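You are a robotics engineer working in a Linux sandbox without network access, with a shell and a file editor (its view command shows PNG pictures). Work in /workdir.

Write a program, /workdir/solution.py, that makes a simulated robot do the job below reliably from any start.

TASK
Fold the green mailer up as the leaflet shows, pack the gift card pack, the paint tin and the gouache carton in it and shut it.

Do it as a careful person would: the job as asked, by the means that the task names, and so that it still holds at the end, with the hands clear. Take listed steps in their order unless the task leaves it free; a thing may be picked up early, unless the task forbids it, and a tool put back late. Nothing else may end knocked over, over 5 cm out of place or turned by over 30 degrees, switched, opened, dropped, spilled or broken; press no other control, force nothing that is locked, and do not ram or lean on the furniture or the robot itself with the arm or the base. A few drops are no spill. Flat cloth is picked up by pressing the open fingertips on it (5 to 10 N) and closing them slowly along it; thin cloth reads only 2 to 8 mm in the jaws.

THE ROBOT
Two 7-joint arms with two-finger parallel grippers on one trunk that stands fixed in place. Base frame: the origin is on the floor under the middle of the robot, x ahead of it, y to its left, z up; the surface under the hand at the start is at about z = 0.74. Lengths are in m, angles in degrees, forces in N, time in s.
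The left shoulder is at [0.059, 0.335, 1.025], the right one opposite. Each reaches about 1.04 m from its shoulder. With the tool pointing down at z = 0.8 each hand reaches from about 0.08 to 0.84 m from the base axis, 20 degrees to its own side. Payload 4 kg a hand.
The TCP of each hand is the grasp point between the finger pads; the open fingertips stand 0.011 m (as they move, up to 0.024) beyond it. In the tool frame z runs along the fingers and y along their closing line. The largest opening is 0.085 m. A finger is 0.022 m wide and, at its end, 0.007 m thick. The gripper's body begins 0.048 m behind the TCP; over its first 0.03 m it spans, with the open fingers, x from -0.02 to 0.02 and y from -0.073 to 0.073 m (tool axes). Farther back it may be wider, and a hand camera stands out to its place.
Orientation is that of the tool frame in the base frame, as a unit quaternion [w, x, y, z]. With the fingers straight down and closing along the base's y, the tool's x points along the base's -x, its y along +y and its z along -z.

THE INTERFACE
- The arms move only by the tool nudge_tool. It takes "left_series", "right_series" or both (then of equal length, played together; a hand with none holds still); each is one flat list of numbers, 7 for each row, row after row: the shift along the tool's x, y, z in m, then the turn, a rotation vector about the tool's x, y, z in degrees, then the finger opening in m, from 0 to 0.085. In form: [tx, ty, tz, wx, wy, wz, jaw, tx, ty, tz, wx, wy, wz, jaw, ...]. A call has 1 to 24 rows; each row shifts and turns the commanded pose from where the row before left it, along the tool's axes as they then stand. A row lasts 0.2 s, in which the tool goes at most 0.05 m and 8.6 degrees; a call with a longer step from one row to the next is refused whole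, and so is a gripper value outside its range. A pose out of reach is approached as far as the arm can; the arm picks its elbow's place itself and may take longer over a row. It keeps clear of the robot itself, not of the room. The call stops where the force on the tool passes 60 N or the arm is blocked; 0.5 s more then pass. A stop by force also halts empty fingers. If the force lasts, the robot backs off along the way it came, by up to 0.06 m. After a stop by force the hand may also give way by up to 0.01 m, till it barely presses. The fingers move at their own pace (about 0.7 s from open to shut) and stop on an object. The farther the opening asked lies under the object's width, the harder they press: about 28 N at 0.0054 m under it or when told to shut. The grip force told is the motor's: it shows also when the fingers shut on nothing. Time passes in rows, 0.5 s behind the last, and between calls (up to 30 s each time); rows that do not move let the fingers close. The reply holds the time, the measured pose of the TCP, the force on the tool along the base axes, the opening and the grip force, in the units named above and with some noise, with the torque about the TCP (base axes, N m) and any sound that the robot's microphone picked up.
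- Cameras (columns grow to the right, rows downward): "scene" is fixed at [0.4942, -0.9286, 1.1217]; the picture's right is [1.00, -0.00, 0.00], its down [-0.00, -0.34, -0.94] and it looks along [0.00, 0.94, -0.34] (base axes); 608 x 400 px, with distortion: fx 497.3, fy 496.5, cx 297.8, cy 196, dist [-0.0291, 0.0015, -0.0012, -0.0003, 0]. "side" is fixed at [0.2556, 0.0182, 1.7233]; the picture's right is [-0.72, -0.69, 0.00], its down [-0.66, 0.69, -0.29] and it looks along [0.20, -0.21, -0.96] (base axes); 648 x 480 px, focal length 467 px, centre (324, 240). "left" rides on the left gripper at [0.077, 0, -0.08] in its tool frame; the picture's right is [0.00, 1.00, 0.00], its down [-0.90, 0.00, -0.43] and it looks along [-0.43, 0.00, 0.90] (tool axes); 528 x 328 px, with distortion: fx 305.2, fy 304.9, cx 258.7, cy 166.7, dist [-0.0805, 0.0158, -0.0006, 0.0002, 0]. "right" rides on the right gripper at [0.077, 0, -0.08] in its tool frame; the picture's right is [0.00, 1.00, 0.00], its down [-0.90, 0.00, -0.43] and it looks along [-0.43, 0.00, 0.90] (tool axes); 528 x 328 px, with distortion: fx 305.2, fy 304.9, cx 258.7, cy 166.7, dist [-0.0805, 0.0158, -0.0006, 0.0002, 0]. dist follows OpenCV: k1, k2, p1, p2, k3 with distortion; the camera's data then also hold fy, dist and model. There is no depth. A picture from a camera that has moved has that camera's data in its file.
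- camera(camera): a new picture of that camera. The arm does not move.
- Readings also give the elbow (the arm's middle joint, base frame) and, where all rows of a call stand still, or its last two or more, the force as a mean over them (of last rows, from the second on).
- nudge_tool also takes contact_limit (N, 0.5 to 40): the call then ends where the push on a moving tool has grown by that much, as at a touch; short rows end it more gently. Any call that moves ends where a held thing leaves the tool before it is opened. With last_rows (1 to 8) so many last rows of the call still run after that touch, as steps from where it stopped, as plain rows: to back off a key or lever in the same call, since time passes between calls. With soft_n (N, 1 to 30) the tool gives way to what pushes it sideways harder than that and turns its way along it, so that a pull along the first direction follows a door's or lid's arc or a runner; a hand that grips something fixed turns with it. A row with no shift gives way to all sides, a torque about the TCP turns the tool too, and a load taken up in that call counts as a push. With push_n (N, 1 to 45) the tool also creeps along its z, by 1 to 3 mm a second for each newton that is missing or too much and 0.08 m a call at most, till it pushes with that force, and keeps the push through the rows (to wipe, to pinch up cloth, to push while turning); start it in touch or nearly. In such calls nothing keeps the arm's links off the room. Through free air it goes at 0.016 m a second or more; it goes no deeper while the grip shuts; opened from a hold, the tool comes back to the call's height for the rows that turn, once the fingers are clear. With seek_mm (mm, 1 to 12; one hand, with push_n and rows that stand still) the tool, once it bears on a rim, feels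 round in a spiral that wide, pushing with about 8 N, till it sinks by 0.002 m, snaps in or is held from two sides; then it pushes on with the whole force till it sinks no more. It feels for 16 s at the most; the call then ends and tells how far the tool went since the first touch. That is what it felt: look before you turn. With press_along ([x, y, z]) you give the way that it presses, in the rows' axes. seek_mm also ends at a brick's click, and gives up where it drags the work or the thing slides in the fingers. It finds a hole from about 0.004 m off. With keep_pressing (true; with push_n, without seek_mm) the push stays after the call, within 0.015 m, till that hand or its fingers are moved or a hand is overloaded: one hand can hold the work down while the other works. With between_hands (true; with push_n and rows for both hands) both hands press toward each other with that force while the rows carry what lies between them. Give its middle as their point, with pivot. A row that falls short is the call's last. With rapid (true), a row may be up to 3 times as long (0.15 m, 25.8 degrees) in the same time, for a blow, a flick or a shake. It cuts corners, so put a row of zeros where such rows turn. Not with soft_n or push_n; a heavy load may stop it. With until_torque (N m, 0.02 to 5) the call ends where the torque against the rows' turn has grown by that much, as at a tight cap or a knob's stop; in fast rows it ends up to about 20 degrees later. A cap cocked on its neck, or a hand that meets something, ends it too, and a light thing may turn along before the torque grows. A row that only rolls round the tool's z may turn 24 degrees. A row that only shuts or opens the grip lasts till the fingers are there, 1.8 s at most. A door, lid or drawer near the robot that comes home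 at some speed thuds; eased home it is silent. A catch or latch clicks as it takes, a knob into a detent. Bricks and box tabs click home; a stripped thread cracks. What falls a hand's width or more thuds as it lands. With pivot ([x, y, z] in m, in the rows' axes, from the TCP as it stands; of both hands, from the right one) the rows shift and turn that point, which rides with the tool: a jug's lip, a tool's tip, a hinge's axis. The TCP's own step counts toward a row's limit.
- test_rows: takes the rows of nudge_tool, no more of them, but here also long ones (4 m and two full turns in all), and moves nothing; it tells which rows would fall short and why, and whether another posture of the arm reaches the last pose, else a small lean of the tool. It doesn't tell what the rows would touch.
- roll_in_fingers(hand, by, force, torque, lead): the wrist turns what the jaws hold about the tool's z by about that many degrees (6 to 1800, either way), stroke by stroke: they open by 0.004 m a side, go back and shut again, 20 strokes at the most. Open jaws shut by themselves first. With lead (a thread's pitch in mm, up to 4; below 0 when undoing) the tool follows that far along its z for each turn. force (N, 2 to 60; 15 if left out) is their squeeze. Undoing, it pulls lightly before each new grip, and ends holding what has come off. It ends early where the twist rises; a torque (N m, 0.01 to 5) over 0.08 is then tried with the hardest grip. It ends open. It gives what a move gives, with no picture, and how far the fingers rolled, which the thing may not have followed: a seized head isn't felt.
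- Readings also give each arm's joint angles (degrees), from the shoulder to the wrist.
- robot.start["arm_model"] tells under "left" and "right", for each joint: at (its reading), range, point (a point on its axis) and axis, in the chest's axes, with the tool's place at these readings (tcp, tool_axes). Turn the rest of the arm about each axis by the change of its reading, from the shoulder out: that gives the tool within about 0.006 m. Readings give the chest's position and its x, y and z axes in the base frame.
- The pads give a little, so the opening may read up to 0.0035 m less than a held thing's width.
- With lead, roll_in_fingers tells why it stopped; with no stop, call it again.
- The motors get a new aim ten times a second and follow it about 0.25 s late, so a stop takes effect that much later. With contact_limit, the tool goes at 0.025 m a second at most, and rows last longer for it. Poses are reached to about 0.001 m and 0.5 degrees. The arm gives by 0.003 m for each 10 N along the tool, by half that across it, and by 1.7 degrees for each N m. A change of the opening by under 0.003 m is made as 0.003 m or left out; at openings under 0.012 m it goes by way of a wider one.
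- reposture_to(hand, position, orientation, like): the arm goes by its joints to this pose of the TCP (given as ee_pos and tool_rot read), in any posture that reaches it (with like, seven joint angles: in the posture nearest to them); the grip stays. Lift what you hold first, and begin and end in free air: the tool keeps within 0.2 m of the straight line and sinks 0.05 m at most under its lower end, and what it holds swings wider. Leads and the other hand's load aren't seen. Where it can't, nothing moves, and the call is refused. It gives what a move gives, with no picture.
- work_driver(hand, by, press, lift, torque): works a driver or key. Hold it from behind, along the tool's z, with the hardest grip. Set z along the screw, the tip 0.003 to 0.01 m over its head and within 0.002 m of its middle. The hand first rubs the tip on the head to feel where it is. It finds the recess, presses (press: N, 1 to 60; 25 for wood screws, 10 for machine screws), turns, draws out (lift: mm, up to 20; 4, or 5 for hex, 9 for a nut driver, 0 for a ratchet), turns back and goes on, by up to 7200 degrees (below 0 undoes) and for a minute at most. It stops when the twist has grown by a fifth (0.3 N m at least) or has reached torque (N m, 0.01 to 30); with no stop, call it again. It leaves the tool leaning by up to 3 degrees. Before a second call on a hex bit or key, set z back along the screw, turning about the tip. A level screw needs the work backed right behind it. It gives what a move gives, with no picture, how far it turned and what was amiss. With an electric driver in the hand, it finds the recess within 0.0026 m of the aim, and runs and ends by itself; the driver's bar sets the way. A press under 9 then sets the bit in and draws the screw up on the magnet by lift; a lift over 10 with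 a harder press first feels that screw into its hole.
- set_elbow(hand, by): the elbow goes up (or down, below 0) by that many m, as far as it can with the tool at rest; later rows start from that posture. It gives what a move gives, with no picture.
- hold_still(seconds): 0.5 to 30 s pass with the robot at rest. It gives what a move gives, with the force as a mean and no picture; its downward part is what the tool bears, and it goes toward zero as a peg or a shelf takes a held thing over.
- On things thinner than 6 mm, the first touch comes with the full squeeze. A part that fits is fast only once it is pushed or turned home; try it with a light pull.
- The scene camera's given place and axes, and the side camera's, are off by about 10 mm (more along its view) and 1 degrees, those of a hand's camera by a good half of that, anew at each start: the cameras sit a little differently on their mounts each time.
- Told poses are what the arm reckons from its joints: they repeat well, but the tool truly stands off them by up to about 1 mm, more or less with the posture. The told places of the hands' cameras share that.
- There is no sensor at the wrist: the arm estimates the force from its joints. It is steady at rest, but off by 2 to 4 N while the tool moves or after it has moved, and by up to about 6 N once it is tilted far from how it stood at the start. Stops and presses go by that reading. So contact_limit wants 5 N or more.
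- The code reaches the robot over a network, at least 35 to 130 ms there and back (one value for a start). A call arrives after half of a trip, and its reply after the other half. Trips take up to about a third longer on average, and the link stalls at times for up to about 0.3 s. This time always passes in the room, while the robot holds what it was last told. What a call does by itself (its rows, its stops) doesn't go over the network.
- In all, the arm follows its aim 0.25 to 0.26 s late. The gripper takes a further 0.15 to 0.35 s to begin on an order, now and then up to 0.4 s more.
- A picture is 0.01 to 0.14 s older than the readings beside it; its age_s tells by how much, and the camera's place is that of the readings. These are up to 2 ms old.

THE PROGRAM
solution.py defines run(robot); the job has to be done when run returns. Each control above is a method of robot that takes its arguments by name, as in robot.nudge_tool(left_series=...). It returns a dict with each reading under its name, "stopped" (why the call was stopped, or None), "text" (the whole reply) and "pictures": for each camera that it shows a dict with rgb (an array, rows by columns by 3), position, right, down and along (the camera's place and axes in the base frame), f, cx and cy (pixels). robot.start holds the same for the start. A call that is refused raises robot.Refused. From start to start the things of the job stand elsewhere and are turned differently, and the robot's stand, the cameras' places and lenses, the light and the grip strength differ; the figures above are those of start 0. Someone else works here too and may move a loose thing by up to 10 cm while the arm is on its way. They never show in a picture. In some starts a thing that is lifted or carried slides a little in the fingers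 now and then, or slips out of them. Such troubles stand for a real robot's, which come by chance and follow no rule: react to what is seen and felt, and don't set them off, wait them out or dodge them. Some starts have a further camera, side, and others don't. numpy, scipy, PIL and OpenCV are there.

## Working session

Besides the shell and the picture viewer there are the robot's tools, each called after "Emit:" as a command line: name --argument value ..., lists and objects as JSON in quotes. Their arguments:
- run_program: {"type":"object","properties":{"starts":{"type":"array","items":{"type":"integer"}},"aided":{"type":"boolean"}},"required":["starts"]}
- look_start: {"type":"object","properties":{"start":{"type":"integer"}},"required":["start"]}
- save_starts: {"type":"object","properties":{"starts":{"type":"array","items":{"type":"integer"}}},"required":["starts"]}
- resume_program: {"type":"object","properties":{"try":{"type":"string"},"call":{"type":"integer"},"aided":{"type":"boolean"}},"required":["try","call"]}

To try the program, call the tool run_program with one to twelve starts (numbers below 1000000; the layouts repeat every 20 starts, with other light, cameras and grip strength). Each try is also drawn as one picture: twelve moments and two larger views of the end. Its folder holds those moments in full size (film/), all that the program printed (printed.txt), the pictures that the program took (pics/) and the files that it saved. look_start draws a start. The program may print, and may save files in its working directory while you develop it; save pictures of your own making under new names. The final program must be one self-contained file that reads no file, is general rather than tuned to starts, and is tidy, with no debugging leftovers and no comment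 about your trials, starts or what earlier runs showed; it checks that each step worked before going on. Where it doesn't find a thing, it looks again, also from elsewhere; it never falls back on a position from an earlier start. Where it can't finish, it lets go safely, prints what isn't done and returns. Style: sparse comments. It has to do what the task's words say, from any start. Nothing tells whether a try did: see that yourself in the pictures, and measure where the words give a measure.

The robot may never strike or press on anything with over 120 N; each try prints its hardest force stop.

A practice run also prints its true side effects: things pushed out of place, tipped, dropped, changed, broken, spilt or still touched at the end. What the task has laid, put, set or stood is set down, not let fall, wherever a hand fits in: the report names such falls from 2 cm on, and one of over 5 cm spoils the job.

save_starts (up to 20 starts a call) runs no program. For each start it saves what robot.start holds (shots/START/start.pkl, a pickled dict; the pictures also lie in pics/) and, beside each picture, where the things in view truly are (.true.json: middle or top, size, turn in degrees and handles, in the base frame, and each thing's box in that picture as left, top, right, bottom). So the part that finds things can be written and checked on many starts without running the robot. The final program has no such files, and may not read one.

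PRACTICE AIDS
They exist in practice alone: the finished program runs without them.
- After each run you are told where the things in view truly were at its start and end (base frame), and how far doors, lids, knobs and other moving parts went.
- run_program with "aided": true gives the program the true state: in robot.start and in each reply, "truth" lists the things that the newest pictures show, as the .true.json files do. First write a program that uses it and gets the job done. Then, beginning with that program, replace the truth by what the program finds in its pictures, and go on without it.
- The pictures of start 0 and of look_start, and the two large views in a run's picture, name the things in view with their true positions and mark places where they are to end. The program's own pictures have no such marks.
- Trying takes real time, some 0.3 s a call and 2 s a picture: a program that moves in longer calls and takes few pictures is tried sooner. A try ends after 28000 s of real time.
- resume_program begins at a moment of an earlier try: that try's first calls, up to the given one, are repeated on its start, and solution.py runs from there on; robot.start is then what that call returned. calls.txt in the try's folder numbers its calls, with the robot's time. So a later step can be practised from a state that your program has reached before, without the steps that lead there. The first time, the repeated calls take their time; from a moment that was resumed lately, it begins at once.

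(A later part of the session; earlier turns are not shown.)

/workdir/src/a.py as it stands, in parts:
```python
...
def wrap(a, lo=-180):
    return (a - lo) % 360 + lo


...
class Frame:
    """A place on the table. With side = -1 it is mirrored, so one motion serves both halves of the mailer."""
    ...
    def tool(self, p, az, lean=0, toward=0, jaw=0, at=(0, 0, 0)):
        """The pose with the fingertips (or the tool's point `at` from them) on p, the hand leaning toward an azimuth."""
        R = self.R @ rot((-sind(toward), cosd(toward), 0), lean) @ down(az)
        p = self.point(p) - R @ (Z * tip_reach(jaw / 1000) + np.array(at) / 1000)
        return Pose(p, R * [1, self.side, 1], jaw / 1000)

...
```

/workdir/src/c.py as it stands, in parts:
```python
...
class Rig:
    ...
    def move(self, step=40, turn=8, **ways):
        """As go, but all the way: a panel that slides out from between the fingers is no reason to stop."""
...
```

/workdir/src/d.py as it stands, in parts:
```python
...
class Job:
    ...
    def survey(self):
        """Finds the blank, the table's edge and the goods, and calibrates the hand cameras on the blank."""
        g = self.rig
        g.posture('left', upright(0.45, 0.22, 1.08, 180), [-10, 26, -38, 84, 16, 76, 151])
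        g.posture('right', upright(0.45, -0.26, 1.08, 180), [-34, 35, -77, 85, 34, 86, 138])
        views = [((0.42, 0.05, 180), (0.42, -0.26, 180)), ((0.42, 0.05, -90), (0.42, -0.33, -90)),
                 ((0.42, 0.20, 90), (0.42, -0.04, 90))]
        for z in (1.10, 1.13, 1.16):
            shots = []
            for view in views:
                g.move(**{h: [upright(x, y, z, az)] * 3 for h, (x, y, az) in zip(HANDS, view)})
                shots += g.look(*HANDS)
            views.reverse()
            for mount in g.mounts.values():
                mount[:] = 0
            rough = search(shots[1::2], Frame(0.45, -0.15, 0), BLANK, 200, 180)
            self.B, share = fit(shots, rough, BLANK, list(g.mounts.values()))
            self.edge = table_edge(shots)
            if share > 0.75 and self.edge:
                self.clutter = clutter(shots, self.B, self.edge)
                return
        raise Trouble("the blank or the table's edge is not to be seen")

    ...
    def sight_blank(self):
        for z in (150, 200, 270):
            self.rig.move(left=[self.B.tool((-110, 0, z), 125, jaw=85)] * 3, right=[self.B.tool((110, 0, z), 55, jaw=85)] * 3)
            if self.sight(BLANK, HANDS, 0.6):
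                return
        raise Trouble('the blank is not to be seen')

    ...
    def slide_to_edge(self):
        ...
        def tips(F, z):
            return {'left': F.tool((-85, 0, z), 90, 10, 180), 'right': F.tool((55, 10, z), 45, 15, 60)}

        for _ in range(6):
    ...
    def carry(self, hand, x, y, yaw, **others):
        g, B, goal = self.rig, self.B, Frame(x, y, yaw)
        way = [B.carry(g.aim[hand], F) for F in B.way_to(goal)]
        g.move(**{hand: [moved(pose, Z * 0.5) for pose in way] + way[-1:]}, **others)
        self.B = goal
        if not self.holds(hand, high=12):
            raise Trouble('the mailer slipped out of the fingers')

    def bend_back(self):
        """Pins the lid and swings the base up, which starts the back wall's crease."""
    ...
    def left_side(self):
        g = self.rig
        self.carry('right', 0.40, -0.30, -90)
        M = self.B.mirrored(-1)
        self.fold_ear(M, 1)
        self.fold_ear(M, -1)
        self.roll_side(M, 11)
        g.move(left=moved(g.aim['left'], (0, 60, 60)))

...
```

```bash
        self.fold_wing(self.B.mirrored(-1))
        self.carry('right', 0.44, -0.22, -90)
        self.fold_flap(self.B.mirrored(-1))
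        self.crease_wing(self.B.mirrored(-1))
        self.let_go('right')

    # -- packing

    def sight_box(self):
        for u, v, z in ((170, -50, 190), (190, -90, 240), (120, -120, 300)):
            self.rig.move(right=self.B.tool((u, v, z), -20, 10, 0, 85))
            if self.sight(OPEN_BOX, ['right'], 0.45):
                return
        raise Trouble('the mailer is not to be seen')

    def seek(self, item):
        """Looks over the table for the item, from one place after another."""
        g = self.rig
        for x, y, az in ((0.45, 0.15, -90), (0.42, 0.2, 180), (0.45, 0.3, 90), (0.42, 0, 180), (0.42, -0.1, -90)):
            g.move(left=moved(g.aim['left'], Z * max(0, 1050 - 1000 * g.aim['left'].p[2])))
            g.move(left=[upright(x, y, 1.05, az)] * 2)
            F, match = find_item(g.look('left')[0], item, (0.45, y), 230, 4)
            if match > 0.55:
                return F
        raise Trouble(f'the {item.name} is not to be seen')

    def pick(self, item):
        g, F = self.rig, None

        def at(z, extra):
            return jawed(F.tool((0, 0, z), 0, jaw=item.width), item.width + extra)

        for _ in range(6):
            F = F or self.seek(item)
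            for z in (110, 40):
                g.move(left=at(z, 24))
                before = F
                F, match = find_item(g.look('left')[0], item, F.o, 120, 4)
                if match < 0.5 or np.linalg.norm(F.o - before.o) > 0.015:
                    break
            else:
                g.move(left=at(32, 24))
                if not g.go(step=5, touch=8, left=at(9, 24)):
                    g.go(left=[at(9, extra) for extra in (4, -4, -4)])
                    if self.grips(item):
                        return F
                g.move(left=[jawed(g.cmd['left'], item.width + 24)] * 2)
            g.move(left=drawn(g.cmd['left'], 50))
            F = F if match >= 0.5 else None
        raise Trouble(f'the {item.name} could not be picked up')

    def grips(self, item):
        return abs(self.rig.opening('left') - item.width) < 2.6

    def pack(self, item, floor):
        g = self.rig

        def at(u, v, z, extra=-4):
            return jawed(self.B.tool((u, v, z + 5), item.azimuth, jaw=item.width), item.width + extra)

        for _ in range(4):
            self.pick(item)
            g.go(left=drawn(g.cmd['left'], 35))
            g.go(left=at(-190, -55, 45))
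            self.sight_box()
            g.go(left=[at(-170, -55, 85), at(-40, -55, 85), at(0, -30, 85), at(0, -2, 80)])
            g.go(step=15, left=at(0, -2, floor + 10))
            g.go(step=2, touch=5, left=at(0, -2, floor - 3))
            held = self.grips(item)
            g.move(left=[jawed(g.cmd['left'], item.width + 7)] * 3)
            g.move(left=[at(0, -2, 82, 7), at(0, -30, 95, 7)])
            F, match = find_item(g.look('left')[0], item, self.B.o, 40, floor)
            g.move(left=[at(-40, -55, 100, 7), at(-190, -55, 100, 7)])
            if held:
                return
        raise Trouble(f'the {item.name} could not be packed')

    def pack_all(self):
        floor = THICK
        self.sight_box()
        for item in GOODS:
            self.pack(item, floor)
            floor += item.tall

    # -- shutting

    def shut(self):
        """One finger braces the left wall; the other hand leads the flap in and presses the lid down."""
        g = self.rig
        self.sight_box()
        B, M, jaw = self.B, self.B.mirrored(-1), 45

        def brace(z):
            return M.tool((86.5, -10, z), 90, 38, 0, 20, (0, -10, 0))

        def lead(lid, flap, r, lean, gap=0):
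            n, y = lid_way(lid + flap - 90), lid_way(90 - lean)
            p = LID_HINGE + LID_LENGTH * lid_way(lid) + r * lid_way(lid + flap)
            return B.tool(p + n * (HINGE + gap + 3.5 * abs(n @ y)) - y * (3.5 + jaw / 2), 0, lean, 90, jaw)

        def press(lid, lean, jaw=62, gap=0):
            p = LID_HINGE + 63 * lid_way(lid) + lid_way(lid - 90) * (HINGE + gap - 3) + lid_way(90 - lean) * jaw / 2
            return B.tool(p, 0, lean, 90, jaw)

        g.move(left=[moved(drawn(brace(85), 60), Z * 10), brace(72)])
        g.move(step=3, left=brace(58))
        g.steady = {'left'}
        g.move(right=B.tool((150, 70, 235), 0, 10, 30, jaw))
        g.move(right=[moved(lead(-27, 52, 36, 15, 20), Z * 45), lead(-27, 52, 36, 15, 14)])
        g.move(step=6, right=[lead(*w) for w in ((-27, 52, 36, 15), (-12, 58, 36, 10), (3, 64, 36, 5), (15, 71, 36, 1),
                                                  (25, 80, 36, -2), (35, 91, 36, -5))])
        for w in ((45, 105, 36, -6), (52, 117, 36, -8), (58, 115, 36, -13), (64, 110, 32, -15), (70, 105, 25, -11), (75, 101, 18, -7)):
            g.move(step=6, right=lead(*w))
        g.move(step=4, right=[press(76, -7, 52), press(78, -6)])
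        for w in ((85, -2), (90, 0), (94, 0)):
            g.move(step=4, right=press(*w))
        g.wait('right', 3)
        g.move(step=8, right=press(90, 0, gap=50))
        g.steady = set()
        g.move(left=drawn(g.aim['left'], 100))
        g.move(right=B.tool((130, -50, 170), -20, 10, 0, 85))
        if not self.sight(SHUT_BOX, ['right'], 0.7):
            raise Trouble('the lid is not shut')

    def withdraw(self):
        g = self.rig
        g.steady = set()
        for h in HANDS:
            pose = jawed(g.pose(h), min(85, g.opening(h) + 16))
            g.go(**{h: [pose] * 3})
            g.go(step=15, **{h: drawn(pose, 80)})


def run(robot):
    job = Job(robot)
    steps = [('find the blank', job.survey), ('raise the front wall', job.raise_front), ('raise the back wall', job.raise_back),
             ('roll the right side', job.right_side), ('roll the left side', job.left_side),
             ("fold the lid's wings and flap", job.lid_parts), ('pack the goods', job.pack_all), ('shut the lid', job.shut)]
    for i, (_, step) in enumerate(steps):
        try:
            step()
        except (Trouble, robot.Refused) as why:
            print(f'Stopped, as {why}. Not done:', '; '.join(name for name, _ in steps[i:]))
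            job.withdraw()
            return
    print('The mailer is folded, packed and shut.')
E
cat > src/debug.py <<'E'


# ======== development trace (not part of the final program)
import sys as _sys, re as _re, pickle as _pickle, copy as _copy
np.set_printoptions(suppress=True, linewidth=200)
RESUME = None
class _D:
    job = None; T = {}; fresh = {}; n = 0; log = {}; dry = False
def _p(o): print(_re.sub(r'\[ ', '[', _re.sub(' +', ' ', o)))
def _where():
    f = _sys._getframe(1); out = []
    while f:
        if isinstance(f.f_locals.get('self'), Job) and not f.f_code.co_name.startswith(('_', '<')): out.append(f'{f.f_code.co_name}:{f.f_lineno}')
        f = f.f_back
    return out[0] if out else ''
def _truth():
    m = _D.T.get('green mailer'); B = _D.job.B
    if not m or B is None: return ''
    e = B.local(np.array(m['centre']))
    o = f"| box {e[0]:.0f},{e[1]:.0f},{wrap(m['yaw']-B.yaw):.0f}" + (f" tilt {m['tilt']}" if m.get('tilt') else '') + ' '
    return o + ' '.join(''.join(w[0] for w in k.split()) + f"={t['now']:.0f}" for k, t in sorted(_D.fresh.items()) if 'now' in t and abs(t['now']) > 1.5 and not (abs(t['now']-90) < 4 and ('wall' in k or 'ear' in k)))
def _goods():
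    B = _D.job.B
    return ' '.join(f"{it.name[:4]} {np.round(B.local(np.array(t['centre']))).astype(int)} {wrap(t['yaw']-B.yaw):.0f} {t.get('tilt')}" for it in GOODS for t in [_D.T.get(it.name)] if t)
class _Spy:
    def __init__(s, robot): s.r = robot; s.start = robot.start; s.Refused = robot.Refused; s.take(robot.start); _D.dry = type(robot).__name__ == 'Fake'
    def take(s, r):
        if r.get('truth'):
            _D.fresh = {t['name'].replace('green mailer ', ''): t for t in r['truth']}; _D.T.update(_D.fresh)
        return r
    def __getattr__(s, k):
        def call(**kw):
            _D.n += 1; r = s.take(getattr(s.r, k)(**kw))
            if k == 'nudge_tool':
                notes = [l[:150] for l in r['text'].split('\n') if not _re.match(r'(left_|right_|time|chest|stops so far|(left|right) joints allow)', l) and 'as was asked' not in l]
                if notes: print('   NOTE', _D.n, notes)
            return r
        return call
def _keep():
    j = _D.job; g = j.rig
    if _D.dry: return
    st = dict(cmd={h: (p.tolist(), R.tolist(), float(w)) for h, (p, R, w) in g.cmd.items()}, aim={h: (p.tolist(), R.tolist(), float(w)) for h, (p, R, w) in g.aim.items()},
              steady=list(g.steady), mounts={h: m.tolist() for h, m in g.mounts.items()}, B=j.B and [float(x) for x in (*j.B.o[:2], j.B.yaw)], edge=j.edge and float(j.edge))
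    _D.log[round(g.last['time'], 1)] = dict(state=st, start={**{k: v for k, v in g.last.items() if k != 'pictures'}, 'truth': list(_D.T.values()), 'pictures': {}})
    if _D.n % 10 == 0 or _D.n < 0: _dump()
def _dump():
    if not _D.dry: _pickle.dump(_D.log, open('log.pkl', 'wb'))
_go = Rig.go
def _spy_go(self, *a, **kw):
    r = _go(self, *a, **kw); B = _D.job.B or Frame(0, 0, 0)
    o = f"[{_D.n}] t={self.last['time']:.1f} {_where()}"
    for h in HANDS:
        if h in kw or h in self.steady:
            p, R, w = self.pose(h); F = self.force(h) @ B.R; e = (p - self.aim[h].p) @ B.R * 1000
            o += f" | {h[0]}" + (f" {np.round(B.local(p + R[:, 2] * tip_reach(w))).astype(int)}" if h in kw else '') + (f" e={np.round(e).astype(int)}" if np.abs(e).max() > 2.5 else '') + (f" F={np.round(F).astype(int)}" if np.abs(F).max() > 4.5 else '') + f" w={w*1000:.1f}"
    _p(o + ' ' + _truth()); _keep()
    return r
Rig.go = _spy_go
_fit = fit
def fit(shots, B, model, mounts=()):
    F, q = _fit(shots, B, model, mounts); m = _D.T.get('green mailer')
    _p(f"   FIT {_where()} share {q:.2f} shift {np.round(B.local(F.o)[:2], 1)} {wrap(F.yaw-B.yaw):.1f}" + (f" truth-fit {np.round(F.local(np.array(m['centre']))[:2], 1)} {wrap(m['yaw']-F.yaw):.1f}" if m else '') + (f" {np.round(mounts, 1).tolist()}" if len(mounts) else ''))
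    return F, q
_find = find_item
def find_item(shot, item, around, span, floor):
    F, q = _find(shot, item, around, span, floor); t = _D.T.get(item.name)
    _p(f"   ITEM {_where()} {item.name} match {q:.2f} at {np.round(F.o[:2], 3)} {F.yaw}" + (f" truth-fit {np.round(F.local(np.array(t['centre'])), 1)} {wrap(2*(t['yaw']-F.yaw))/2:.0f} tilt {t.get('tilt')}" if t else ''))
    return F, q
_init = Job.__init__
def _spy_init(self, robot):
    _init(self, robot); _D.job = self; g = self.rig
    if RESUME:
        for k in ('cmd', 'aim'):
            for h, (p, R, w) in RESUME[k].items(): getattr(g, k)[h] = Pose(np.array(p), np.array(R), w)
        g.steady = set(RESUME['steady']); self.edge = RESUME['edge']; self.B = Frame(*RESUME['B']); self.clutter = np.array([[0.9, 0.9, TABLE]])
        for h in HANDS: g.mounts[h][:] = RESUME['mounts'][h]
Job.__init__ = _spy_init
SKIP = ()
for _k in SKIP: setattr(Job, _k, lambda self: None)
#EXTRA
_run = run
def run(robot):
    try: _run(_Spy(robot))
    finally:
        _dump()
        if _D.job.B is not None: _p('END ' + _truth() + ' ' + _goods())
E
cat > mk.py <<'E'
#!/usr/bin/env python3
"""mk.py final | mk.py dbg [-x extra.py] [-r rundir time first_step]"""
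import sys,pickle,glob,os
a=sys.argv[1:]
src=''.join(open(f'src/{k}.py').read() for k in 'abcd')
if a[0]!='final':
    dbg=open('src/debug.py').read()
    if '-x' in a: dbg=dbg.replace('#EXTRA',open(a[a.index('-x')+1]).read())
    if '-r' in a:
        run,t,first=a[a.index('-r')+1:][:3]; d=glob.glob(f'runs/*{run}')[0]; t=float(t)
        calls=[l.split() for l in open(d+'/calls.txt')]
        c=min([c for c in calls if c[3]=='nudge_tool'],key=lambda c:abs(float(c[1])-t)); print('try',os.path.basename(d),'call',c[0],c[1])
        L=pickle.load(open(d+'/log.pkl','rb')); k=min(L,key=lambda k:abs(k-float(c[1]))); assert abs(k-float(c[1]))<0.5,k
        import re
        names=re.findall(r'job\.(\w+)\)',src[src.index('def run('):src.index('for i, (_, step)')])
        dbg=dbg.replace('RESUME = None','RESUME = '+repr(L[k]['state'])).replace('SKIP = ()','SKIP = '+repr(names[:names.index(first)]))
        pickle.dump(L[k]['start'],open('v/resume.pkl','wb'))
    src+=dbg
open('solution.py','w').write(src)
E
cat > dev/dry2.py <<'E'
"""dry run of the whole program on layouts, with the seeing replaced by the truth"""
import sys,pickle,json,glob,io,contextlib,numpy as np,inspect
sys.path.insert(0,'dev'); import dry
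src=''.join(open(f'src/{k}.py').read() for k in 'abcd'); dry.SRC=src.split('\n')
OB=pickle.load(open('v/ob.pkl','rb')); CAL=pickle.load(open('v/cal.pkl','rb'))
for i in map(int,sys.argv[1:]):
    ns={}; exec(src,ns); J=ns['Job']; Frame=ns['Frame']
    st=pickle.load(open(f'shots/{i}/start.pkl','rb')); T={}
    for p in glob.glob(f'shots/{i}/pics/*.true.json'):
        for t in json.load(open(p))['things']: T[t['name']]=t
    edge,P=OB[i]; dry.CL=P[::4]; dry.GOODS=[np.array(T[k]['centre']) for k in ('paint tin','gift card pack','gouache carton')]
    ns['search']=lambda *a:Frame(*CAL[i][1]); ns['fit']=lambda s,B,*a:(B,1); ns['table_edge']=lambda s:edge; ns['clutter']=lambda *a:P[::9]
    ns['find_item']=lambda s,it,*a:(Frame(*T[it.name]['centre'][:2],T[it.name]['yaw']),1)
    ns['Rig'].look=lambda s,*h:[None]*len(h); J.holds=J.grips=lambda *a,**k:True
    f=dry.Fake(st); out=f.out
    f.out=lambda:{**out(),'text':'click click'}
    print('== layout',i,round(edge,3),file=sys.stderr)
    ns['run'](f); print(f.n,'calls',round(f.r['time']),'s',file=sys.stderr)
E
python3 - <<'E'
s=open('/workdir/dev/dry.py').read()
s=s.replace("f.function not in('go','wait','hold')","f.function not in('go','wait','hold','move')")
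s=s.replace("""                if (c[:,0]+r-0.35*np.clip(c[:,2]-0.76,0,1)).max()>0.66: flag(h+' leaflet',(c[:,0]+r-0.35*np.clip(c[:,2]-0.76,0,1)).max())
""","""                tray=CL[CL[:,0]<0.66]; leaf=CL[CL[:,0]>=0.66]
                m=np.linalg.norm(c[:,None,:2]-tray[None,:,:2],axis=2).min(1)<r+0.005
                m[[0,1,5,6]]&=p[1]<0.05
                if m.any() and (c[m,2]-r[m]).min()<0.768: flag(h+' tray',(c[m,2]-r[m]).min()-0.74,True)
                cc=c[:,:2]-np.c_[0.3*np.clip(c[:,2]-0.76,0,1),0*r]; dl=(np.linalg.norm(cc[:,None]-leaf[None,:,:2],axis=2).min(1)-r)[c[:,2]-r<1.05]
                if len(dl) and dl.min()<0.015: flag(h+' leaflet',dl.min(),True)
""")
open('/workdir/dev/dry.py','w').write(s)
E
chmod +x mk.py; ./mk.py dbg; python3 dev/dry2.py 4 9 14 2>&1 | cut -c1-190
```

```text
== layout 4 0.265
DRY 1 survey 500 g.move(**{h: [upright(x, y, z, az)] * 3 for h, (x, y, az) in {'right q7': 168.949}
DRY 67 roll_side 701 g.move(step=8, **{h: [B.tool((74, v, 9), 90, 4, 180, 24, (0, {'hands 19-13': 0.01}
DRY 68 roll_side 702 g.move(**{h: [over(84.6, 85, 30), over(83, 78, v=0)]}) {'hands 16-9': 0.012}
DRY 120 swing_panel 752 g.move(**{hand: [moved(drawn(fork(0, 70), 100), Z * 25), dra {'right q6': 110.421}
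233 calls 436 s
== layout 9 0.216
DRY 1 survey 500 g.move(**{h: [upright(x, y, z, az)] * 3 for h, (x, y, az) in {'right q7': 168.949}
DRY 67 roll_side 701 g.move(step=8, **{h: [B.tool((74, v, 9), 90, 4, 180, 24, (0, {'hands 19-13': 0.01}
DRY 68 roll_side 702 g.move(**{h: [over(84.6, 85, 30), over(83, 78, v=0)]}) {'hands 16-9': 0.012}
DRY 88 roll_side 688 g.move(**{holder: tilted(0.5, 1), h: B.tool((245, v, 16), 90 {'left tray': 0.01}
DRY 120 swing_panel 752 g.move(**{hand: [moved(drawn(fork(0, 70), 100), Z * 25), dra {'right q6': 110.421}
233 calls 438 s
== layout 14 0.313
DRY 1 survey 500 g.move(**{h: [upright(x, y, z, az)] * 3 for h, (x, y, az) in {'right q7': 168.949}
DRY 6 sight_blank 525 self.rig.move(left=[self.B.tool((-110, 0, z), 125, jaw=85)]  {'left far': 0.73}
DRY 7 sight_blank 525 self.rig.move(left=[self.B.tool((-110, 0, z), 125, jaw=85)]  {'left far': 0.742}
DRY 8 slide_to_edge 557 g.move(**tips(B, 90)) {'left far': 0.746}
DRY 9 slide_to_edge 560 g.move(**tips(B, 15)) {'left far': 0.741}
DRY 10 slide_to_edge 561 g.move(step=5, **tips(B, 0.5)) {'left far': 0.736}
DRY 11 slide_to_edge 563 g.move(step=12, **{h: [tips(F, 0.5)[h] for F in way] for h i {'left far': 0.736}
DRY 25 bend_back 623 g.move(left=[front_grip(B, *w) for w in swing]) {'left far': 0.727}
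DRY 26 bend_back 624 g.wait('left', 3) {'left far': 0.727}
DRY 27 bend_back 625 g.move(left=[front_grip(B, *w) for w in swing[:4:-1]]) {'left far': 0.727}
DRY 28 bend_back 627 g.move(right=[pin(20, 10), pin(40, 60), B.tool((260, 150, 10 {'right leaflet': 0.008}
DRY 68 roll_side 701 g.move(step=8, **{h: [B.tool((74, v, 9), 90, 4, 180, 24, (0, {'hands 19-13': 0.01}
DRY 69 roll_side 702 g.move(**{h: [over(84.6, 85, 30), over(83, 78, v=0)]}) {'hands 16-9': 0.012}
DRY 121 swing_panel 752 g.move(**{hand: [moved(drawn(fork(0, 70), 100), Z * 25), dra {'right q6': 110.421}
234 calls 441 s
The mailer is folded, packed and shut.
The mailer is folded, packed and shut.
The mailer is folded, packed and shut.
```

```bash
cd /workdir; python3 - <<'E'
s=open('src/d.py').read()
s=s.replace("""        for z in (150, 200, 270):
            self.rig.move(left=[self.B.tool((-110, 0, z), 125, jaw=85)] * 3, right=[self.B.tool((110, 0, z), 55, jaw=85)] * 3)
""","""        F = Frame(*self.B.o[:2], -90)
        for z in (150, 200, 260):
            self.rig.move(left=[F.tool((-115, 0, z), 125, jaw=85)] * 3, right=[F.tool((115, 0, z), 55, jaw=85)] * 3)
""")
s=s.replace("""            return {'left': F.tool((-85, 0, z), 90, 10, 180), 'right': F.tool((55, 10, z), 45, 15, 60)}
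""","""            F = Frame(*F.o[:2], F.yaw + wrap(goal.yaw - B.yaw) / 2)
            return {'left': F.tool((-75, 0, z), 100, 12, 180), 'right': F.tool((70, 0, z), 70, 12, 0)}
""")
s=s.replace("""        g = self.rig
        self.bend_back()
""","""        g = self.rig
        self.carry('left', min(self.B.o[0], 0.385), -0.22, -90)
        self.bend_back()
""")
s=s.replace("self.carry('right', 0.40, -0.30, -90)","self.carry('right', 0.39, -0.345, -90)")
s=s.replace("(0.42, -0.26, 180)), ((0.42, 0.05, -90)","(0.44, -0.26, 180)), ((0.42, 0.05, -90)")
open('src/d.py','w').write(s)
E
(python3 dev/dry2.py 0 1 2 3 4 5 6 7 8 9 > v/d1.txt 2>&1 & python3 dev/dry2.py 10 11 12 13 14 15 16 17 18 19 > v/d2.txt 2>&1; wait); cat v/d1.txt v/d2.txt | grep -v -E "calls|The mailer|hands 19-13': 0.01\}|16-9': 0.012|right q6': 110.4|right q7': 168.9" | sed -E 's/^DRY [0-9]+ (\w+ [0-9]+) .* (\{.*\})$/\1 \2/' | tr '\n' ' ' | sed 's/== /\n/g'
```

```text
layout 0 0.265 survey 500 {'right q7': 169.06} 
layout 1 0.264 survey 500 {'right q7': 169.06} slide_to_edge 565 {'right q6 low': 11.317, 'right near': 0.252} slide_to_edge 566 {'right near': 0.257} 
layout 2 0.214 survey 500 {'right q7': 169.06} 
layout 3 0.264 survey 500 {'right q7': 169.06} 
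layout 4 0.265 survey 500 {'right q7': 169.06} 
layout 5 0.316 survey 500 {'right q7': 169.06} 
layout 6 0.265 survey 500 {'right q7': 169.06} 
layout 7 0.215 survey 500 {'right q7': 169.06} 
layout 8 0.315 survey 500 {'right q7': 169.06} pick 849 {'left leaflet': 0.014} 
layout 9 0.216 survey 500 {'right q7': 169.06} 
layout 10 0.266 survey 500 {'right q7': 169.06} 
layout 11 0.214 survey 500 {'right q7': 169.06} slide_to_edge 565 {'right near': 0.207, 'right q6 low': 11.835} slide_to_edge 566 {'right near': 0.213, 'right q6 low': 11.563} sight_blank 526 {'right near': 0.236} 
layout 12 0.215 survey 500 {'right q7': 169.06} slide_to_edge 565 {'right near': 0.245} slide_to_edge 566 {'right near': 0.25} 
layout 13 0.215 survey 500 {'right q7': 169.06} slide_to_edge 562 {'right q6 low': 10.743} slide_to_edge 563 {'right q6 low': 9.241} slide_to_edge 565 {'right q6 low': 9.241} 
layout 14 0.313 survey 500 {'right q7': 169.06} 
layout 15 0.267 survey 500 {'right q7': 169.06} 
layout 16 0.265 survey 500 {'right q7': 169.06} 
layout 17 0.265 survey 500 {'right q7': 169.06} 
layout 18 0.265 survey 500 {'right q7': 169.06} 
layout 19 0.266 survey 500 {'right q7': 169.06} 
```

```bash
cd /workdir; sed -i "s/'right': F.tool((70, 0, z), 70, 12, 0)}/'right': F.tool((65, 10, z), 55, 15, 70)}/" src/d.py; (python3 dev/dry2.py 1 11 12 0 > v/d1.txt 2>&1 & python3 dev/dry2.py 13 14 5 15 > v/d2.txt 2>&1; wait); cat v/d1.txt v/d2.txt | grep -v -E "calls|The mailer|hands 19-13': 0.01\}|16-9': 0.012|right q6': 110.4|right q7': 169.0" | sed -E 's/^DRY [0-9]+ (\w+ [0-9]+) .* (\{.*\})$/\1 \2/' | tr '\n' ' ' | sed 's/== /\n/g'; ./mk.py dbg
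```

```text
layout 1 0.264 
layout 11 0.214 
layout 12 0.215 
layout 0 0.265 
layout 13 0.215 
layout 14 0.313 
layout 5 0.316 
layout 15 0.267 
```

Emit:
run_program --starts '[9,14,11]' --aided true

```text
start 9: the program ran to its end; ended at 90 s after 77 calls; force stops 0; side effects: none; picture: runs/046_start9/film.png
truly, at the start (base frame, m): green mailer middle [0.4, -0.213, 0.741], turned -118.0 degrees; gift card pack middle [0.437, 0.161, 0.752], turned -78.0 degrees; green mailer inside top [0.404, -0.215, 0.743], turned -118.0 degrees; paint tin middle [0.35, 0.14, 0.752], turned -73.0 degrees; gouache carton middle [0.518, 0.181, 0.753], turned -74.0 degrees; goods tray middle [0.433, 0.16, 0.745], turned -76.0 degrees; green mailer left inner wall middle [0.489, -0.047, 0.741], turned to 0.0 degrees (shut 90.0, open 0.0); green mailer left wall top middle [0.473, -0.077, 0.741], turned to 0.0 degrees (shut 90.0, open 0.0); green mailer left outer wall middle [0.457, -0.108, 0.741], turned to -0.0 degrees (shut 90.0, open 0.0); green mailer back wall middle [0.476, -0.254, 0.741], turned to -0.0 degrees (shut 90.0, open 0.0); green mailer left front ear middle [0.377, -0.078, 0.741], turned to -0.0 degrees (shut 90.0, open 0.0); green mailer front wall middle [0.325, -0.173, 0.741], turned to 0.0 degrees (shut 90.0, open 0.0); green mailer left back ear middle [0.526, -0.157, 0.741], turned to 0.0 degrees (shut 90.0, open 0.0); green mailer right outer wall middle [0.344, -0.319, 0.741], turned to -0.0 degrees (shut 90.0, open 0.0); green mailer right back ear middle [0.424, -0.349, 0.741], turned to 0.0 degrees (shut 90.0, open 0.0); green mailer right front ear middle [0.275, -0.27, 0.741], turned to -0.0 degrees (shut 90.0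, open 0.0)
truly, at the end (base frame, m): green mailer middle [0.321, -0.228, 0.742], turned -93.0 degrees; gift card pack middle [0.437, 0.161, 0.752], turned -78.0 degrees; green mailer inside top [0.325, -0.228, 0.743], turned -93.0 degrees; paint tin middle [0.35, 0.14, 0.752], turned -73.0 degrees; gouache carton middle [0.518, 0.181, 0.753], turned -74.0 degrees; green mailer left outer wall middle [0.328, -0.108, 0.742], turned to 0.0 degrees (shut 90.0, open 0.0); green mailer left wall top middle [0.329, -0.073, 0.742], turned to -0.0 degrees (shut 90.0, open 0.0); green mailer right back ear middle [0.398, -0.341, 0.742], turned to 0.0 degrees (shut 90.0, open 0.0); green mailer right outer wall middle [0.314, -0.348, 0.742], turned to 0.0 degrees (shut 90.0, open 0.0); green mailer left front ear middle [0.243, -0.115, 0.742], turned to 0.0 degrees (shut 90.0, open 0.0); green mailer back wall middle [0.406, -0.233, 0.741], turned to 0.0 degrees (shut 90.0, open 0.0); green mailer right wall top middle [0.312, -0.383, 0.742], turned to -0.0 degrees (shut 90.0, open 0.0); green mailer left back ear middle [0.411, -0.124, 0.742], turned to 0.0 degrees (shut 90.0, open 0.0); green mailer left inner wall middle [0.331, -0.039, 0.742], turned to -0.0 degrees (shut 90.0, open 0.0); green mailer right inner wall middle [0.31, -0.417, 0.742], turned to -0.0 degrees (shut 90.0, open 0.0); green mailer front wall middle [0.236, -0.223, 0.742], turned to 0.0 degrees (shut 90.0, open 0.0)
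truly, parts that move: green mailer left inner wall turns from 90 (shut) to 0 (open) degrees: 0 at the start, 0 to 0 on the way, -0 at the end; green mailer left wall top turns from 90 (shut) to 0 (open) degrees: 0 at the start, 0 to 0 on the way, -0 at the end; green mailer left outer wall turns from 90 (shut) to 0 (open) degrees: -0 at the start, -0 to -0 on the way, 0 at the end; green mailer back wall turns from 90 (shut) to 0 (open) degrees: -0 at the start, -0 to -0 on the way, 0 at the end; green mailer left front ear turns from 90 (shut) to 0 (open) degrees: -0 at the start, -0 to -0 on the way, 0 at the end; green mailer front wall turns from 90 (shut) to 0 (open) degrees: 0 at the start, 0 to 0 on the way, 0 at the end; green mailer left back ear turns from 90 (shut) to 0 (open) degrees: 0 at the start, 0 to 0 on the way, 0 at the end; green mailer right outer wall turns from 90 (shut) to 0 (open) degrees: -0 at the start, -0 to -0 on the way, 0 at the end
 
[51] t=64.1 slide_to_edge:563 | l [-75 0 3] e=[-1 3 3] F=[-2 2 7] w=0.0 | r [65 13 5] e=[0 0 4] F=[-3 -2 11] w=0.0 | box 0,1,-0 
[52] t=65.3 slide_to_edge:565 | l [-73 -8 3] e=[-1 7 3] F=[-1 5 6] w=0.0 | r [67 12 5] e=[1 0 4] F=[-3 -2 11] w=0.0 | box 0,-1,1 
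[53] t=66.4 slide_to_edge:566 | l [-73 -13 49] w=0.0 | r [66 12 50] w=0.0 | box 0,-1,1 
[54] t=68.2 sight_blank:526 | l [-116 3 150] e=[-1 3 0] w=85.0 | r [116 0 151] w=85.0 | box -2,5,-4 
 FIT sight:516 share 0.84 shift [-1.2 4.8] -3.9 truth-fit [-0.8 0.1] -0.1
[57] t=70.4 slide_to_edge:559 | l [-76 0 90] e=[-1 3 0] w=0.0 | r [65 12 90] w=0.0 | box -1,0,-0 
 FIT sight:516 share 0.88 shift [-0.7 -0.4] 0.0 truth-fit [-0.1 0.5] -0.1
[60] t=71.7 slide_to_edge:562 | l [-75 1 15] e=[-1 3 0] w=0.0 | r [66 11 16] F=[-5 0 0] w=0.0 | box -0,0,-0 
[61] t=72.9 slide_to_edge:563 | l [-75 0 3] e=[-1 2 3] F=[-1 -1 7] w=0.0 | r [66 12 5] e=[0 0 5] F=[0 -1 12] w=0.0 | box -0,0,-0 
[62] t=74.0 slide_to_edge:565 | l [-73 -7 3] e=[0 5 3] w=0.0 | r [66 12 5] e=[1 0 5] F=[0 0 11] w=0.0 | box -0,-1,-0 
[63] t=75.2 slide_to_edge:566 | l [-73 -9 50] e=[0 3 0] w=0.0 | r [66 12 50] w=0.0 | box -0,-1,-0 
[64] t=77.0 sight_blank:526 | l [-116 2 150] w=84.8 | r [115 -1 150] w=85.0 | box -2,4,-4 
 FIT sight:516 share 0.84 shift [-0.7 4.2] -3.5 truth-fit [-1.3 -0.3] -0.5
[67] t=79.3 slide_to_edge:559 | l [-76 0 90] w=0.0 | r [65 12 91] w=0.0 | box -1,-0,-1 
 FIT sight:516 share 0.87 shift [-0.8 -0.7] 0.0 truth-fit [-0.5 0.4] -0.5
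[70] t=80.6 slide_to_edge:562 | l [-74 1 15] e=[0 3 0] w=0.0 | r [66 12 15] w=0.0 | box -0,0,-1 
[71] t=81.8 slide_to_edge:563 | l [-75 1 3] e=[-1 3 3] F=[-2 0 7] w=0.0 | r [66 12 5] e=[0 -1 4] F=[-2 -3 11] w=0.0 | box -0,0,-1 
[72] t=82.8 slide_to_edge:565 | l [-74 -5 3] e=[-1 5 3] F=[-1 3 5] w=0.0 | r [67 12 5] e=[1 -1 4] F=[-2 -2 13] w=0.0 | box -0,0,0 
[73] t=83.8 slide_to_edge:566 | l [-74 -8 49] w=0.0 | r [66 12 50] w=0.0 | box -0,0,0 
Stopped, as the blank would not slide to the table's edge. Not done: raise the front wall; raise the back wall; roll the right side; roll the left side; fold the lid's wings and flap; pack the goods; shut the lid
[74] t=85.1 withdraw:936 | l [-76 3 48] e=[0 3 -1] w=16.0 | box -2,4,-3 
[75] t=86.9 withdraw:937 | l [-93 2 127] e=[-1 3 0] w=16.0 | box -2,4,-3 
[76] t=88.1 withdraw:936 | r [66 10 50] w=16.0 | box -2,4,-3 
[77] t=89.9 withdraw:937 | r [72 31 128] w=16.0 | box -2,4,-3 
END | box -2,4,-3 pain [-370 33 12] 17 0 gift [-391 120 12] 12 0 goua [-411 201 13] 16 0

start 14: the program ran to its end; ended at 112 s after 78 calls; force stops 0; side effects: none; picture: runs/046_start14/film.png
truly, at the start (base frame, m): green mailer middle [0.484, -0.192, 0.741], turned -160.0 degrees; gift card pack middle [0.507, 0.187, 0.752], turned -87.0 degrees; green mailer inside top [0.485, -0.195, 0.743], turned -160.0 degrees; paint tin middle [0.417, 0.179, 0.752], turned -82.0 degrees; gouache carton middle [0.589, 0.195, 0.753], turned -83.0 degrees; green mailer front wall middle [0.455, -0.111, 0.741], turned to 0.0 degrees (shut 90.0, open 0.0); goods tray middle [0.502, 0.187, 0.745], turned -85.0 degrees; green mailer right front ear middle [0.353, -0.149, 0.741], turned to -0.0 degrees (shut 90.0, open 0.0); green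 mailer right outer wall middle [0.371, -0.232, 0.741], turned to -0.0 degrees (shut 90.0, open 0.0); green mailer right wall top middle [0.338, -0.244, 0.741], turned to -0.0 degrees (shut 90.0, open 0.0); green mailer left front ear middle [0.558, -0.076, 0.741], turned to -0.0 degrees (shut 90.0, open 0.0); green mailer back wall middle [0.513, -0.272, 0.741], turned to -0.0 degrees (shut 90.0, open 0.0); green mailer left outer wall middle [0.597, -0.151, 0.741], turned to -0.0 degrees (shut 90.0, open 0.0); green mailer right back ear middle [0.41, -0.307, 0.741], turned to 0.0 degrees (shut 90.0, open 0.0); green mailer right inner wall middle [0.306, -0.255, 0.741], turned to -0.0 degrees (shut 90.0, open 0.0); green mailer left wall top middle [0.63, -0.139, 0.741], turned to 0.0 degrees (shut 90.0, open 0.0)
truly, at the end (base frame, m): green mailer middle [0.446, -0.22, 0.742], turned -118.0 degrees; gift card pack middle [0.507, 0.187, 0.752], turned -87.0 degrees; green mailer inside top [0.45, -0.222, 0.743], turned -118.0 degrees; paint tin middle [0.417, 0.179, 0.752], turned -82.0 degrees; gouache carton middle [0.589, 0.195, 0.753], turned -83.0 degrees; green mailer front wall middle [0.371, -0.18, 0.742], turned to 0.0 degrees (shut 90.0, open 0.0); green mailer right back ear middle [0.47, -0.355, 0.742], turned to 0.0 degrees (shut 90.0, open 0.0); green mailer back wall middle [0.522, -0.26, 0.741], turned to -0.0 degrees (shut 90.0, open 0.0); green mailer left front ear middle [0.423, -0.084, 0.742], turned to 0.1 degrees (shut 90.0, open 0.0); green mailer right outer wall middle [0.39, -0.326, 0.742], turned to 0.0 degrees (shut 90.0, open 0.0); green mailer right wall top middle [0.374, -0.357, 0.742], turned to -0.0 degrees (shut 90.0, open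 0.0); green mailer left outer wall middle [0.503, -0.114, 0.742], turned to 0.0 degrees (shut 90.0, open 0.0); green mailer right lid wing middle [0.549, -0.388, 0.742], turned to 0.0 degrees (shut 90.0, open 0.0); green mailer lid middle [0.596, -0.299, 0.741], turned to 0.0 degrees (shut 90.0, open 0.0); green mailer right inner wall middle [0.358, -0.387, 0.742], turned to -0.0 degrees (shut 90.0, open 0.0); green mailer left wall top middle [0.519, -0.083, 0.742], turned to 0.0 degrees (shut 90.0, open 0.0)
truly, parts that move: green mailer front wall turns from 90 (shut) to 0 (open) degrees: 0 at the start, 0 to 0 on the way, 0 at the end; green mailer right front ear turns from 90 (shut) to 0 (open) degrees: -0 at the start, -0 to -0 on the way, 0 at the end; green mailer right outer wall turns from 90 (shut) to 0 (open) degrees: -0 at the start, -0 to -0 on the way, 0 at the end; green mailer right wall top turns from 90 (shut) to 0 (open) degrees: -0 at the start, -0 to -0 on the way, -0 at the end; green mailer left front ear turns from 90 (shut) to 0 (open) degrees: -0 at the start, -0 to 0.1 on the way, 0.1 at the end; green mailer back wall turns from 90 (shut) to 0 (open) degrees: -0 at the start, -0 to -0 on the way, -0 at the end; green mailer left outer wall turns from 90 (shut) to 0 (open) degrees: -0 at the start, -0 to -0 on the way, 0 at the end; green mailer right back ear turns from 90 (shut) to 0 (open) degrees: 0 at the start, 0 to 0 on the way, 0 at the end
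1 -26 3] e=[0 -1 3] w=0.0 | r [58 32 5] e=[0 1 4] F=[3 -2 10] w=0.0 | box -1,2,-0 
[53] t=81.1 slide_to_edge:565 | l [-1 -84 3] e=[-1 0 3] w=0.0 | r [66 40 5] e=[1 0 4] F=[4 0 12] w=0.0 | box 6,0,5 
[54] t=82.1 slide_to_edge:566 | l [0 -86 51] w=0.0 | r [65 39 49] w=0.0 | box 5,-0,5 
[55] t=83.9 sight_blank:526 | l [-115 0 151] w=85.0 | r [116 0 149] w=85.0 | box -14,37,-34 
 FIT sight:516 share 0.05 shift [12.5 -5.1] 2.6 truth-fit [-24.6 43.7] -36.6
 FIT sight:518 share 0.85 shift [-13.4 12. ] -1.4 truth-fit [-0.8 1.6] -0.6
[58] t=87.0 slide_to_edge:559 | l [-72 -22 91] w=0.0 | r [60 28 89] w=0.0 | box -1,2,-1 
 FIT sight:516 share 0.82 shift [-0.1 -0.3] -0.1 truth-fit [-0.7 1.9] -0.6
[61] t=88.2 slide_to_edge:562 | l [-71 -22 16] w=0.0 | r [60 29 14] w=0.0 | box -1,2,-1 
[62] t=89.4 slide_to_edge:563 | l [-72 -22 3] e=[0 -1 3] w=0.0 | r [60 29 5] e=[0 0 4] F=[2 -1 12] w=0.0 | box -1,2,-1 
[63] t=92.8 slide_to_edge:565 | l [-17 -79 3] e=[-1 0 3] w=0.0 | r [66 34 5] e=[1 0 4] F=[4 -2 11] w=0.0 | box 3,0,3 
[64] t=93.8 slide_to_edge:566 | l [-17 -80 51] w=0.0 | r [66 35 50] w=0.0 | box 3,0,3 
[65] t=95.4 sight_blank:526 | l [-116 0 151] w=85.0 | r [115 -1 149] w=85.0 | box -12,34,-30 
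 FIT sight:516 share 0.07 shift [0.8 -3.9] 2.0 truth-fit [-11.5 38.8] -32.0
 FIT sight:518 share 0.85 shift [-4.8 3.2] -2.0 truth-fit [-0.9 1.4] -0.0
[68] t=98.9 slide_to_edge:559 | l [-73 -20 91] w=0.0 | r [61 26 89] w=0.0 | box -1,1,-0 
 FIT sight:516 share 0.83 shift [0. -0.2] -0.0 truth-fit [-0.9 1.6] 0.0
[71] t=100.1 slide_to_edge:562 | l [-72 -19 16] w=0.0 | r [61 27 14] w=0.0 | box -1,2,0 
[72] t=101.3 slide_to_edge:563 | l [-73 -20 3] e=[0 -1 3] w=0.0 | r [61 27 5] e=[0 0 4] F=[2 -2 12] w=0.0 | box -1,2,0 
[73] t=104.7 slide_to_edge:565 | l [-27 -75 3] e=[-1 0 3] w=0.0 | r [67 30 5] e=[1 0 4] F=[3 -3 13] w=0.0 | box 2,0,2 
[74] t=105.6 slide_to_edge:566 | l [-26 -76 51] w=0.0 | r [66 31 50] w=0.0 | box 2,0,2 
Stopped, as the blank would not slide to the table's edge. Not done: raise the front wall; raise the back wall; roll the right side; roll the left side; fold the lid's wings and flap; pack the goods; shut the lid
[75] t=106.8 withdraw:936 | l [-74 -20 51] w=16.0 | box -10,31,-28 
[76] t=108.6 withdraw:937 | l [-89 -25 129] w=16.0 | box -10,31,-28 
[77] t=109.8 withdraw:936 | r [61 26 48] w=16.0 | box -10,31,-28 
[78] t=111.5 withdraw:937 | r [63 46 126] w=16.0 | box -10,31,-28 
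END | box -10,31,-28 pain [-409 2 12] 8 0 gift [-417 92 12] 3 0 goua [-425 174 13] 7 0

start 11: the program ran to its end; ended at 102 s after 77 calls; force stops 0; side effects: none; picture: runs/046_start11/film.png
truly, at the start (base frame, m): green mailer middle [0.379, -0.17, 0.741], turned -45.0 degrees; gift card pack middle [0.42, 0.194, 0.752], turned -101.0 degrees; green mailer inside top [0.382, -0.167, 0.743], turned -45.0 degrees; paint tin middle [0.331, 0.208, 0.752], turned -96.0 degrees; gouache carton middle [0.502, 0.182, 0.753], turned -97.0 degrees; goods tray middle [0.415, 0.195, 0.745], turned -99.0 degrees; green mailer back wall middle [0.44, -0.109, 0.741], turned to -0.0 degrees (shut 90.0, open 0.0); green mailer right back ear middle [0.516, -0.187, 0.741], turned to 0.0 degrees (shut 90.0, open 0.0); green mailer lid middle [0.499, -0.05, 0.741], turned to -0.0 degrees (shut 90.0, open 0.0); green mailer right outer wall middle [0.465, -0.255, 0.741], turned to -0.0 degrees (shut 90.0, open 0.0); green mailer left back ear middle [0.361, -0.034, 0.741], turned to 0.0 degrees (shut 90.0, open 0.0); green mailer right lid wing middle [0.57, -0.12, 0.741], turned to 0.0 degrees (shut 90.0, open 0.0); green mailer left outer wall middle [0.294, -0.086, 0.741], turned to -0.0 degrees (shut 90.0, open 0.0); green mailer left lid wing middle [0.428, 0.021, 0.741], turned to 0.0 degrees (shut 90.0, open 0.0); green mailer right wall top middle [0.489, -0.279, 0.741], turned to 0.0 degrees (shut 90.0, open 0.0); green mailer front wall middle [0.319, -0.231, 0.741], turned to 0.0 degrees (shut 90.0, open 0.0)
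truly, at the end (base frame, m): green mailer middle [0.316, -0.229, 0.742], turned -88.0 degrees; gift card pack middle [0.42, 0.194, 0.752], turned -101.0 degrees; green mailer inside top [0.32, -0.229, 0.743], turned -88.0 degrees; paint tin middle [0.331, 0.208, 0.752], turned -96.0 degrees; gouache carton middle [0.502, 0.182, 0.753], turned -97.0 degrees; green mailer left outer wall middle [0.312, -0.109, 0.742], turned to 0.1 degrees (shut 90.0, open 0.0); green mailer right outer wall middle [0.32, -0.349, 0.742], turned to 0.0 degrees (shut 90.0, open 0.0); green mailer left wall top middle [0.311, -0.075, 0.742], turned to 0.0 degrees (shut 90.0, open 0.0); green mailer right back ear middle [0.403, -0.336, 0.742], turned to 0.0 degrees (shut 90.0, open 0.0); green mailer right wall top middle [0.321, -0.384, 0.742], turned to -0.0 degrees (shut 90.0, open 0.0); green mailer left back ear middle [0.397, -0.118, 0.742], turned to 0.1 degrees (shut 90.0, open 0.0); green mailer left front ear middle [0.228, -0.123, 0.742], turned to 0.0 degrees (shut 90.0, open 0.0); green mailer left inner wall middle [0.31, -0.04, 0.742], turned to 0.0 degrees (shut 90.0, open 0.0); green mailer back wall middle [0.401, -0.227, 0.742], turned to 0.0 degrees (shut 90.0, open 0.0); green mailer right inner wall middle [0.322, -0.418, 0.742], turned to -0.0 degrees (shut 90.0, open 0.0); green mailer right front ear middle [0.235, -0.341, 0.742], turned to 0.0 degrees (shut 90.0, open 0.0)
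truly, parts that move: green mailer back wall turns from 90 (shut) to 0 (open) degrees: -0 at the start, -0 to -0 on the way, 0 at the end; green mailer right back ear turns from 90 (shut) to 0 (open) degrees: 0 at the start, 0 to 0 on the way, 0 at the end; green mailer lid turns from 90 (shut) to 0 (open) degrees: -0 at the start, -0 to -0 on the way, -0 at the end; green mailer right outer wall turns from 90 (shut) to 0 (open) degrees: -0 at the start, -0 to -0 on the way, 0 at the end; green mailer left back ear turns from 90 (shut) to 0 (open) degrees: 0 at the start, 0 to 0.1 on the way, 0.1 at the end; green mailer right lid wing turns from 90 (shut) to 0 (open) degrees: 0 at the start, 0 to 0 on the way, 0 at the end; green mailer left outer wall turns from 90 (shut) to 0 (open) degrees: -0 at the start, -0 to 0.1 on the way, 0.1 at the end; green mailer left lid wing turns from 90 (shut) to 0 (open) degrees: 0 at the start, 0 to 0 on the way, 0 at the end
th-fit [-0.9 1.3] -0.2
[50] t=77.4 slide_to_edge:562 | l [-76 0 14] w=0.0 | r [65 9 14] w=0.0 | box -1,1,-0 
[51] t=78.6 slide_to_edge:563 | l [-77 1 3] e=[-2 -2 3] F=[-2 0 6] w=0.0 | r [66 9 5] e=[0 0 5] F=[-1 -2 12] w=0.0 | box -1,1,-0 
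[52] t=79.6 slide_to_edge:565 | l [-77 2 3] e=[-1 -4 3] F=[0 -3 6] w=0.0 | r [65 9 5] e=[0 5 5] F=[2 7 13] w=0.0 | box -1,1,-0 
[53] t=80.6 slide_to_edge:566 | l [-78 4 49] w=0.0 | r [64 3 50] w=0.0 | box -1,1,-0 
[54] t=82.4 sight_blank:526 | l [-116 -2 150] w=84.7 | r [115 0 150] w=85.0 | box 0,2,3 
 FIT sight:516 share 0.85 shift [0.6 1. ] 2.8 truth-fit [-0.6 1.3] 0.2
[57] t=84.0 slide_to_edge:559 | l [-76 -1 90] w=0.0 | r [65 8 90] w=0.0 | box -1,1,0 
 FIT sight:516 share 0.88 shift [-0.4 -0.1] -0.1 truth-fit [-0.2 1.3] 0.2
[60] t=85.2 slide_to_edge:562 | l [-76 0 15] w=0.0 | r [66 8 14] w=0.0 | box -0,1,0 
[61] t=86.4 slide_to_edge:563 | l [-76 0 3] e=[-2 -2 3] F=[-1 0 7] w=0.0 | r [65 8 5] e=[0 0 4] F=[1 -1 15] w=0.0 | box -0,1,0 
[62] t=87.4 slide_to_edge:565 | l [-77 1 3] e=[-1 -4 3] F=[0 -1 6] w=0.0 | r [65 9 5] e=[0 4 4] F=[0 5 12] w=0.0 | box -0,1,0 
[63] t=88.4 slide_to_edge:566 | l [-77 3 49] w=0.0 | r [65 4 50] w=0.0 | box -0,0,-1 
[64] t=90.2 sight_blank:526 | l [-116 -2 150] w=85.0 | r [115 0 150] w=85.0 | box 0,1,2 
 FIT sight:516 share 0.85 shift [0.3 0.5] 2.3 truth-fit [-0.2 0.7] -0.3
[67] t=91.9 slide_to_edge:559 | l [-77 0 89] w=0.0 | r [66 9 90] w=0.0 | box -0,1,-0 
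 FIT sight:516 share 0.81 shift [0. -0.4] -0.0 truth-fit [-0.3 1.1] -0.3
[70] t=93.1 slide_to_edge:562 | l [-77 0 15] w=0.0 | r [65 9 15] w=0.0 | box -0,1,-0 
[71] t=94.3 slide_to_edge:563 | l [-78 0 3] e=[-2 -2 3] F=[-1 0 6] w=0.0 | r [65 9 5] e=[0 0 4] F=[3 -3 13] w=0.0 | box -0,1,-0 
[72] t=95.3 slide_to_edge:565 | l [-77 1 3] e=[-2 -4 3] F=[0 -3 6] w=0.0 | r [65 9 5] e=[0 3 4] F=[-1 5 13] w=0.0 | box -0,1,-0 
[73] t=96.4 slide_to_edge:566 | l [-77 3 51] w=0.0 | r [65 5 50] w=0.0 | box -1,1,-0 
Stopped, as the blank would not slide to the table's edge. Not done: raise the front wall; raise the back wall; roll the right side; roll the left side; fold the lid's wings and flap; pack the goods; shut the lid
[74] t=97.6 withdraw:936 | l [-78 -1 50] w=16.1 | box -1,1,2 
[75] t=99.4 withdraw:937 | l [-94 -1 129] w=16.1 | box -1,1,2 
[76] t=100.6 withdraw:936 | r [65 8 50] w=16.1 | box -1,1,2 
[77] t=102.4 withdraw:937 | r [73 27 127] w=16.1 | box -1,1,2 
END | box -1,1,2 pain [-438 16 12] -6 0 gift [-424 105 12] -11 0 goua [-412 187 13] -7 0
```

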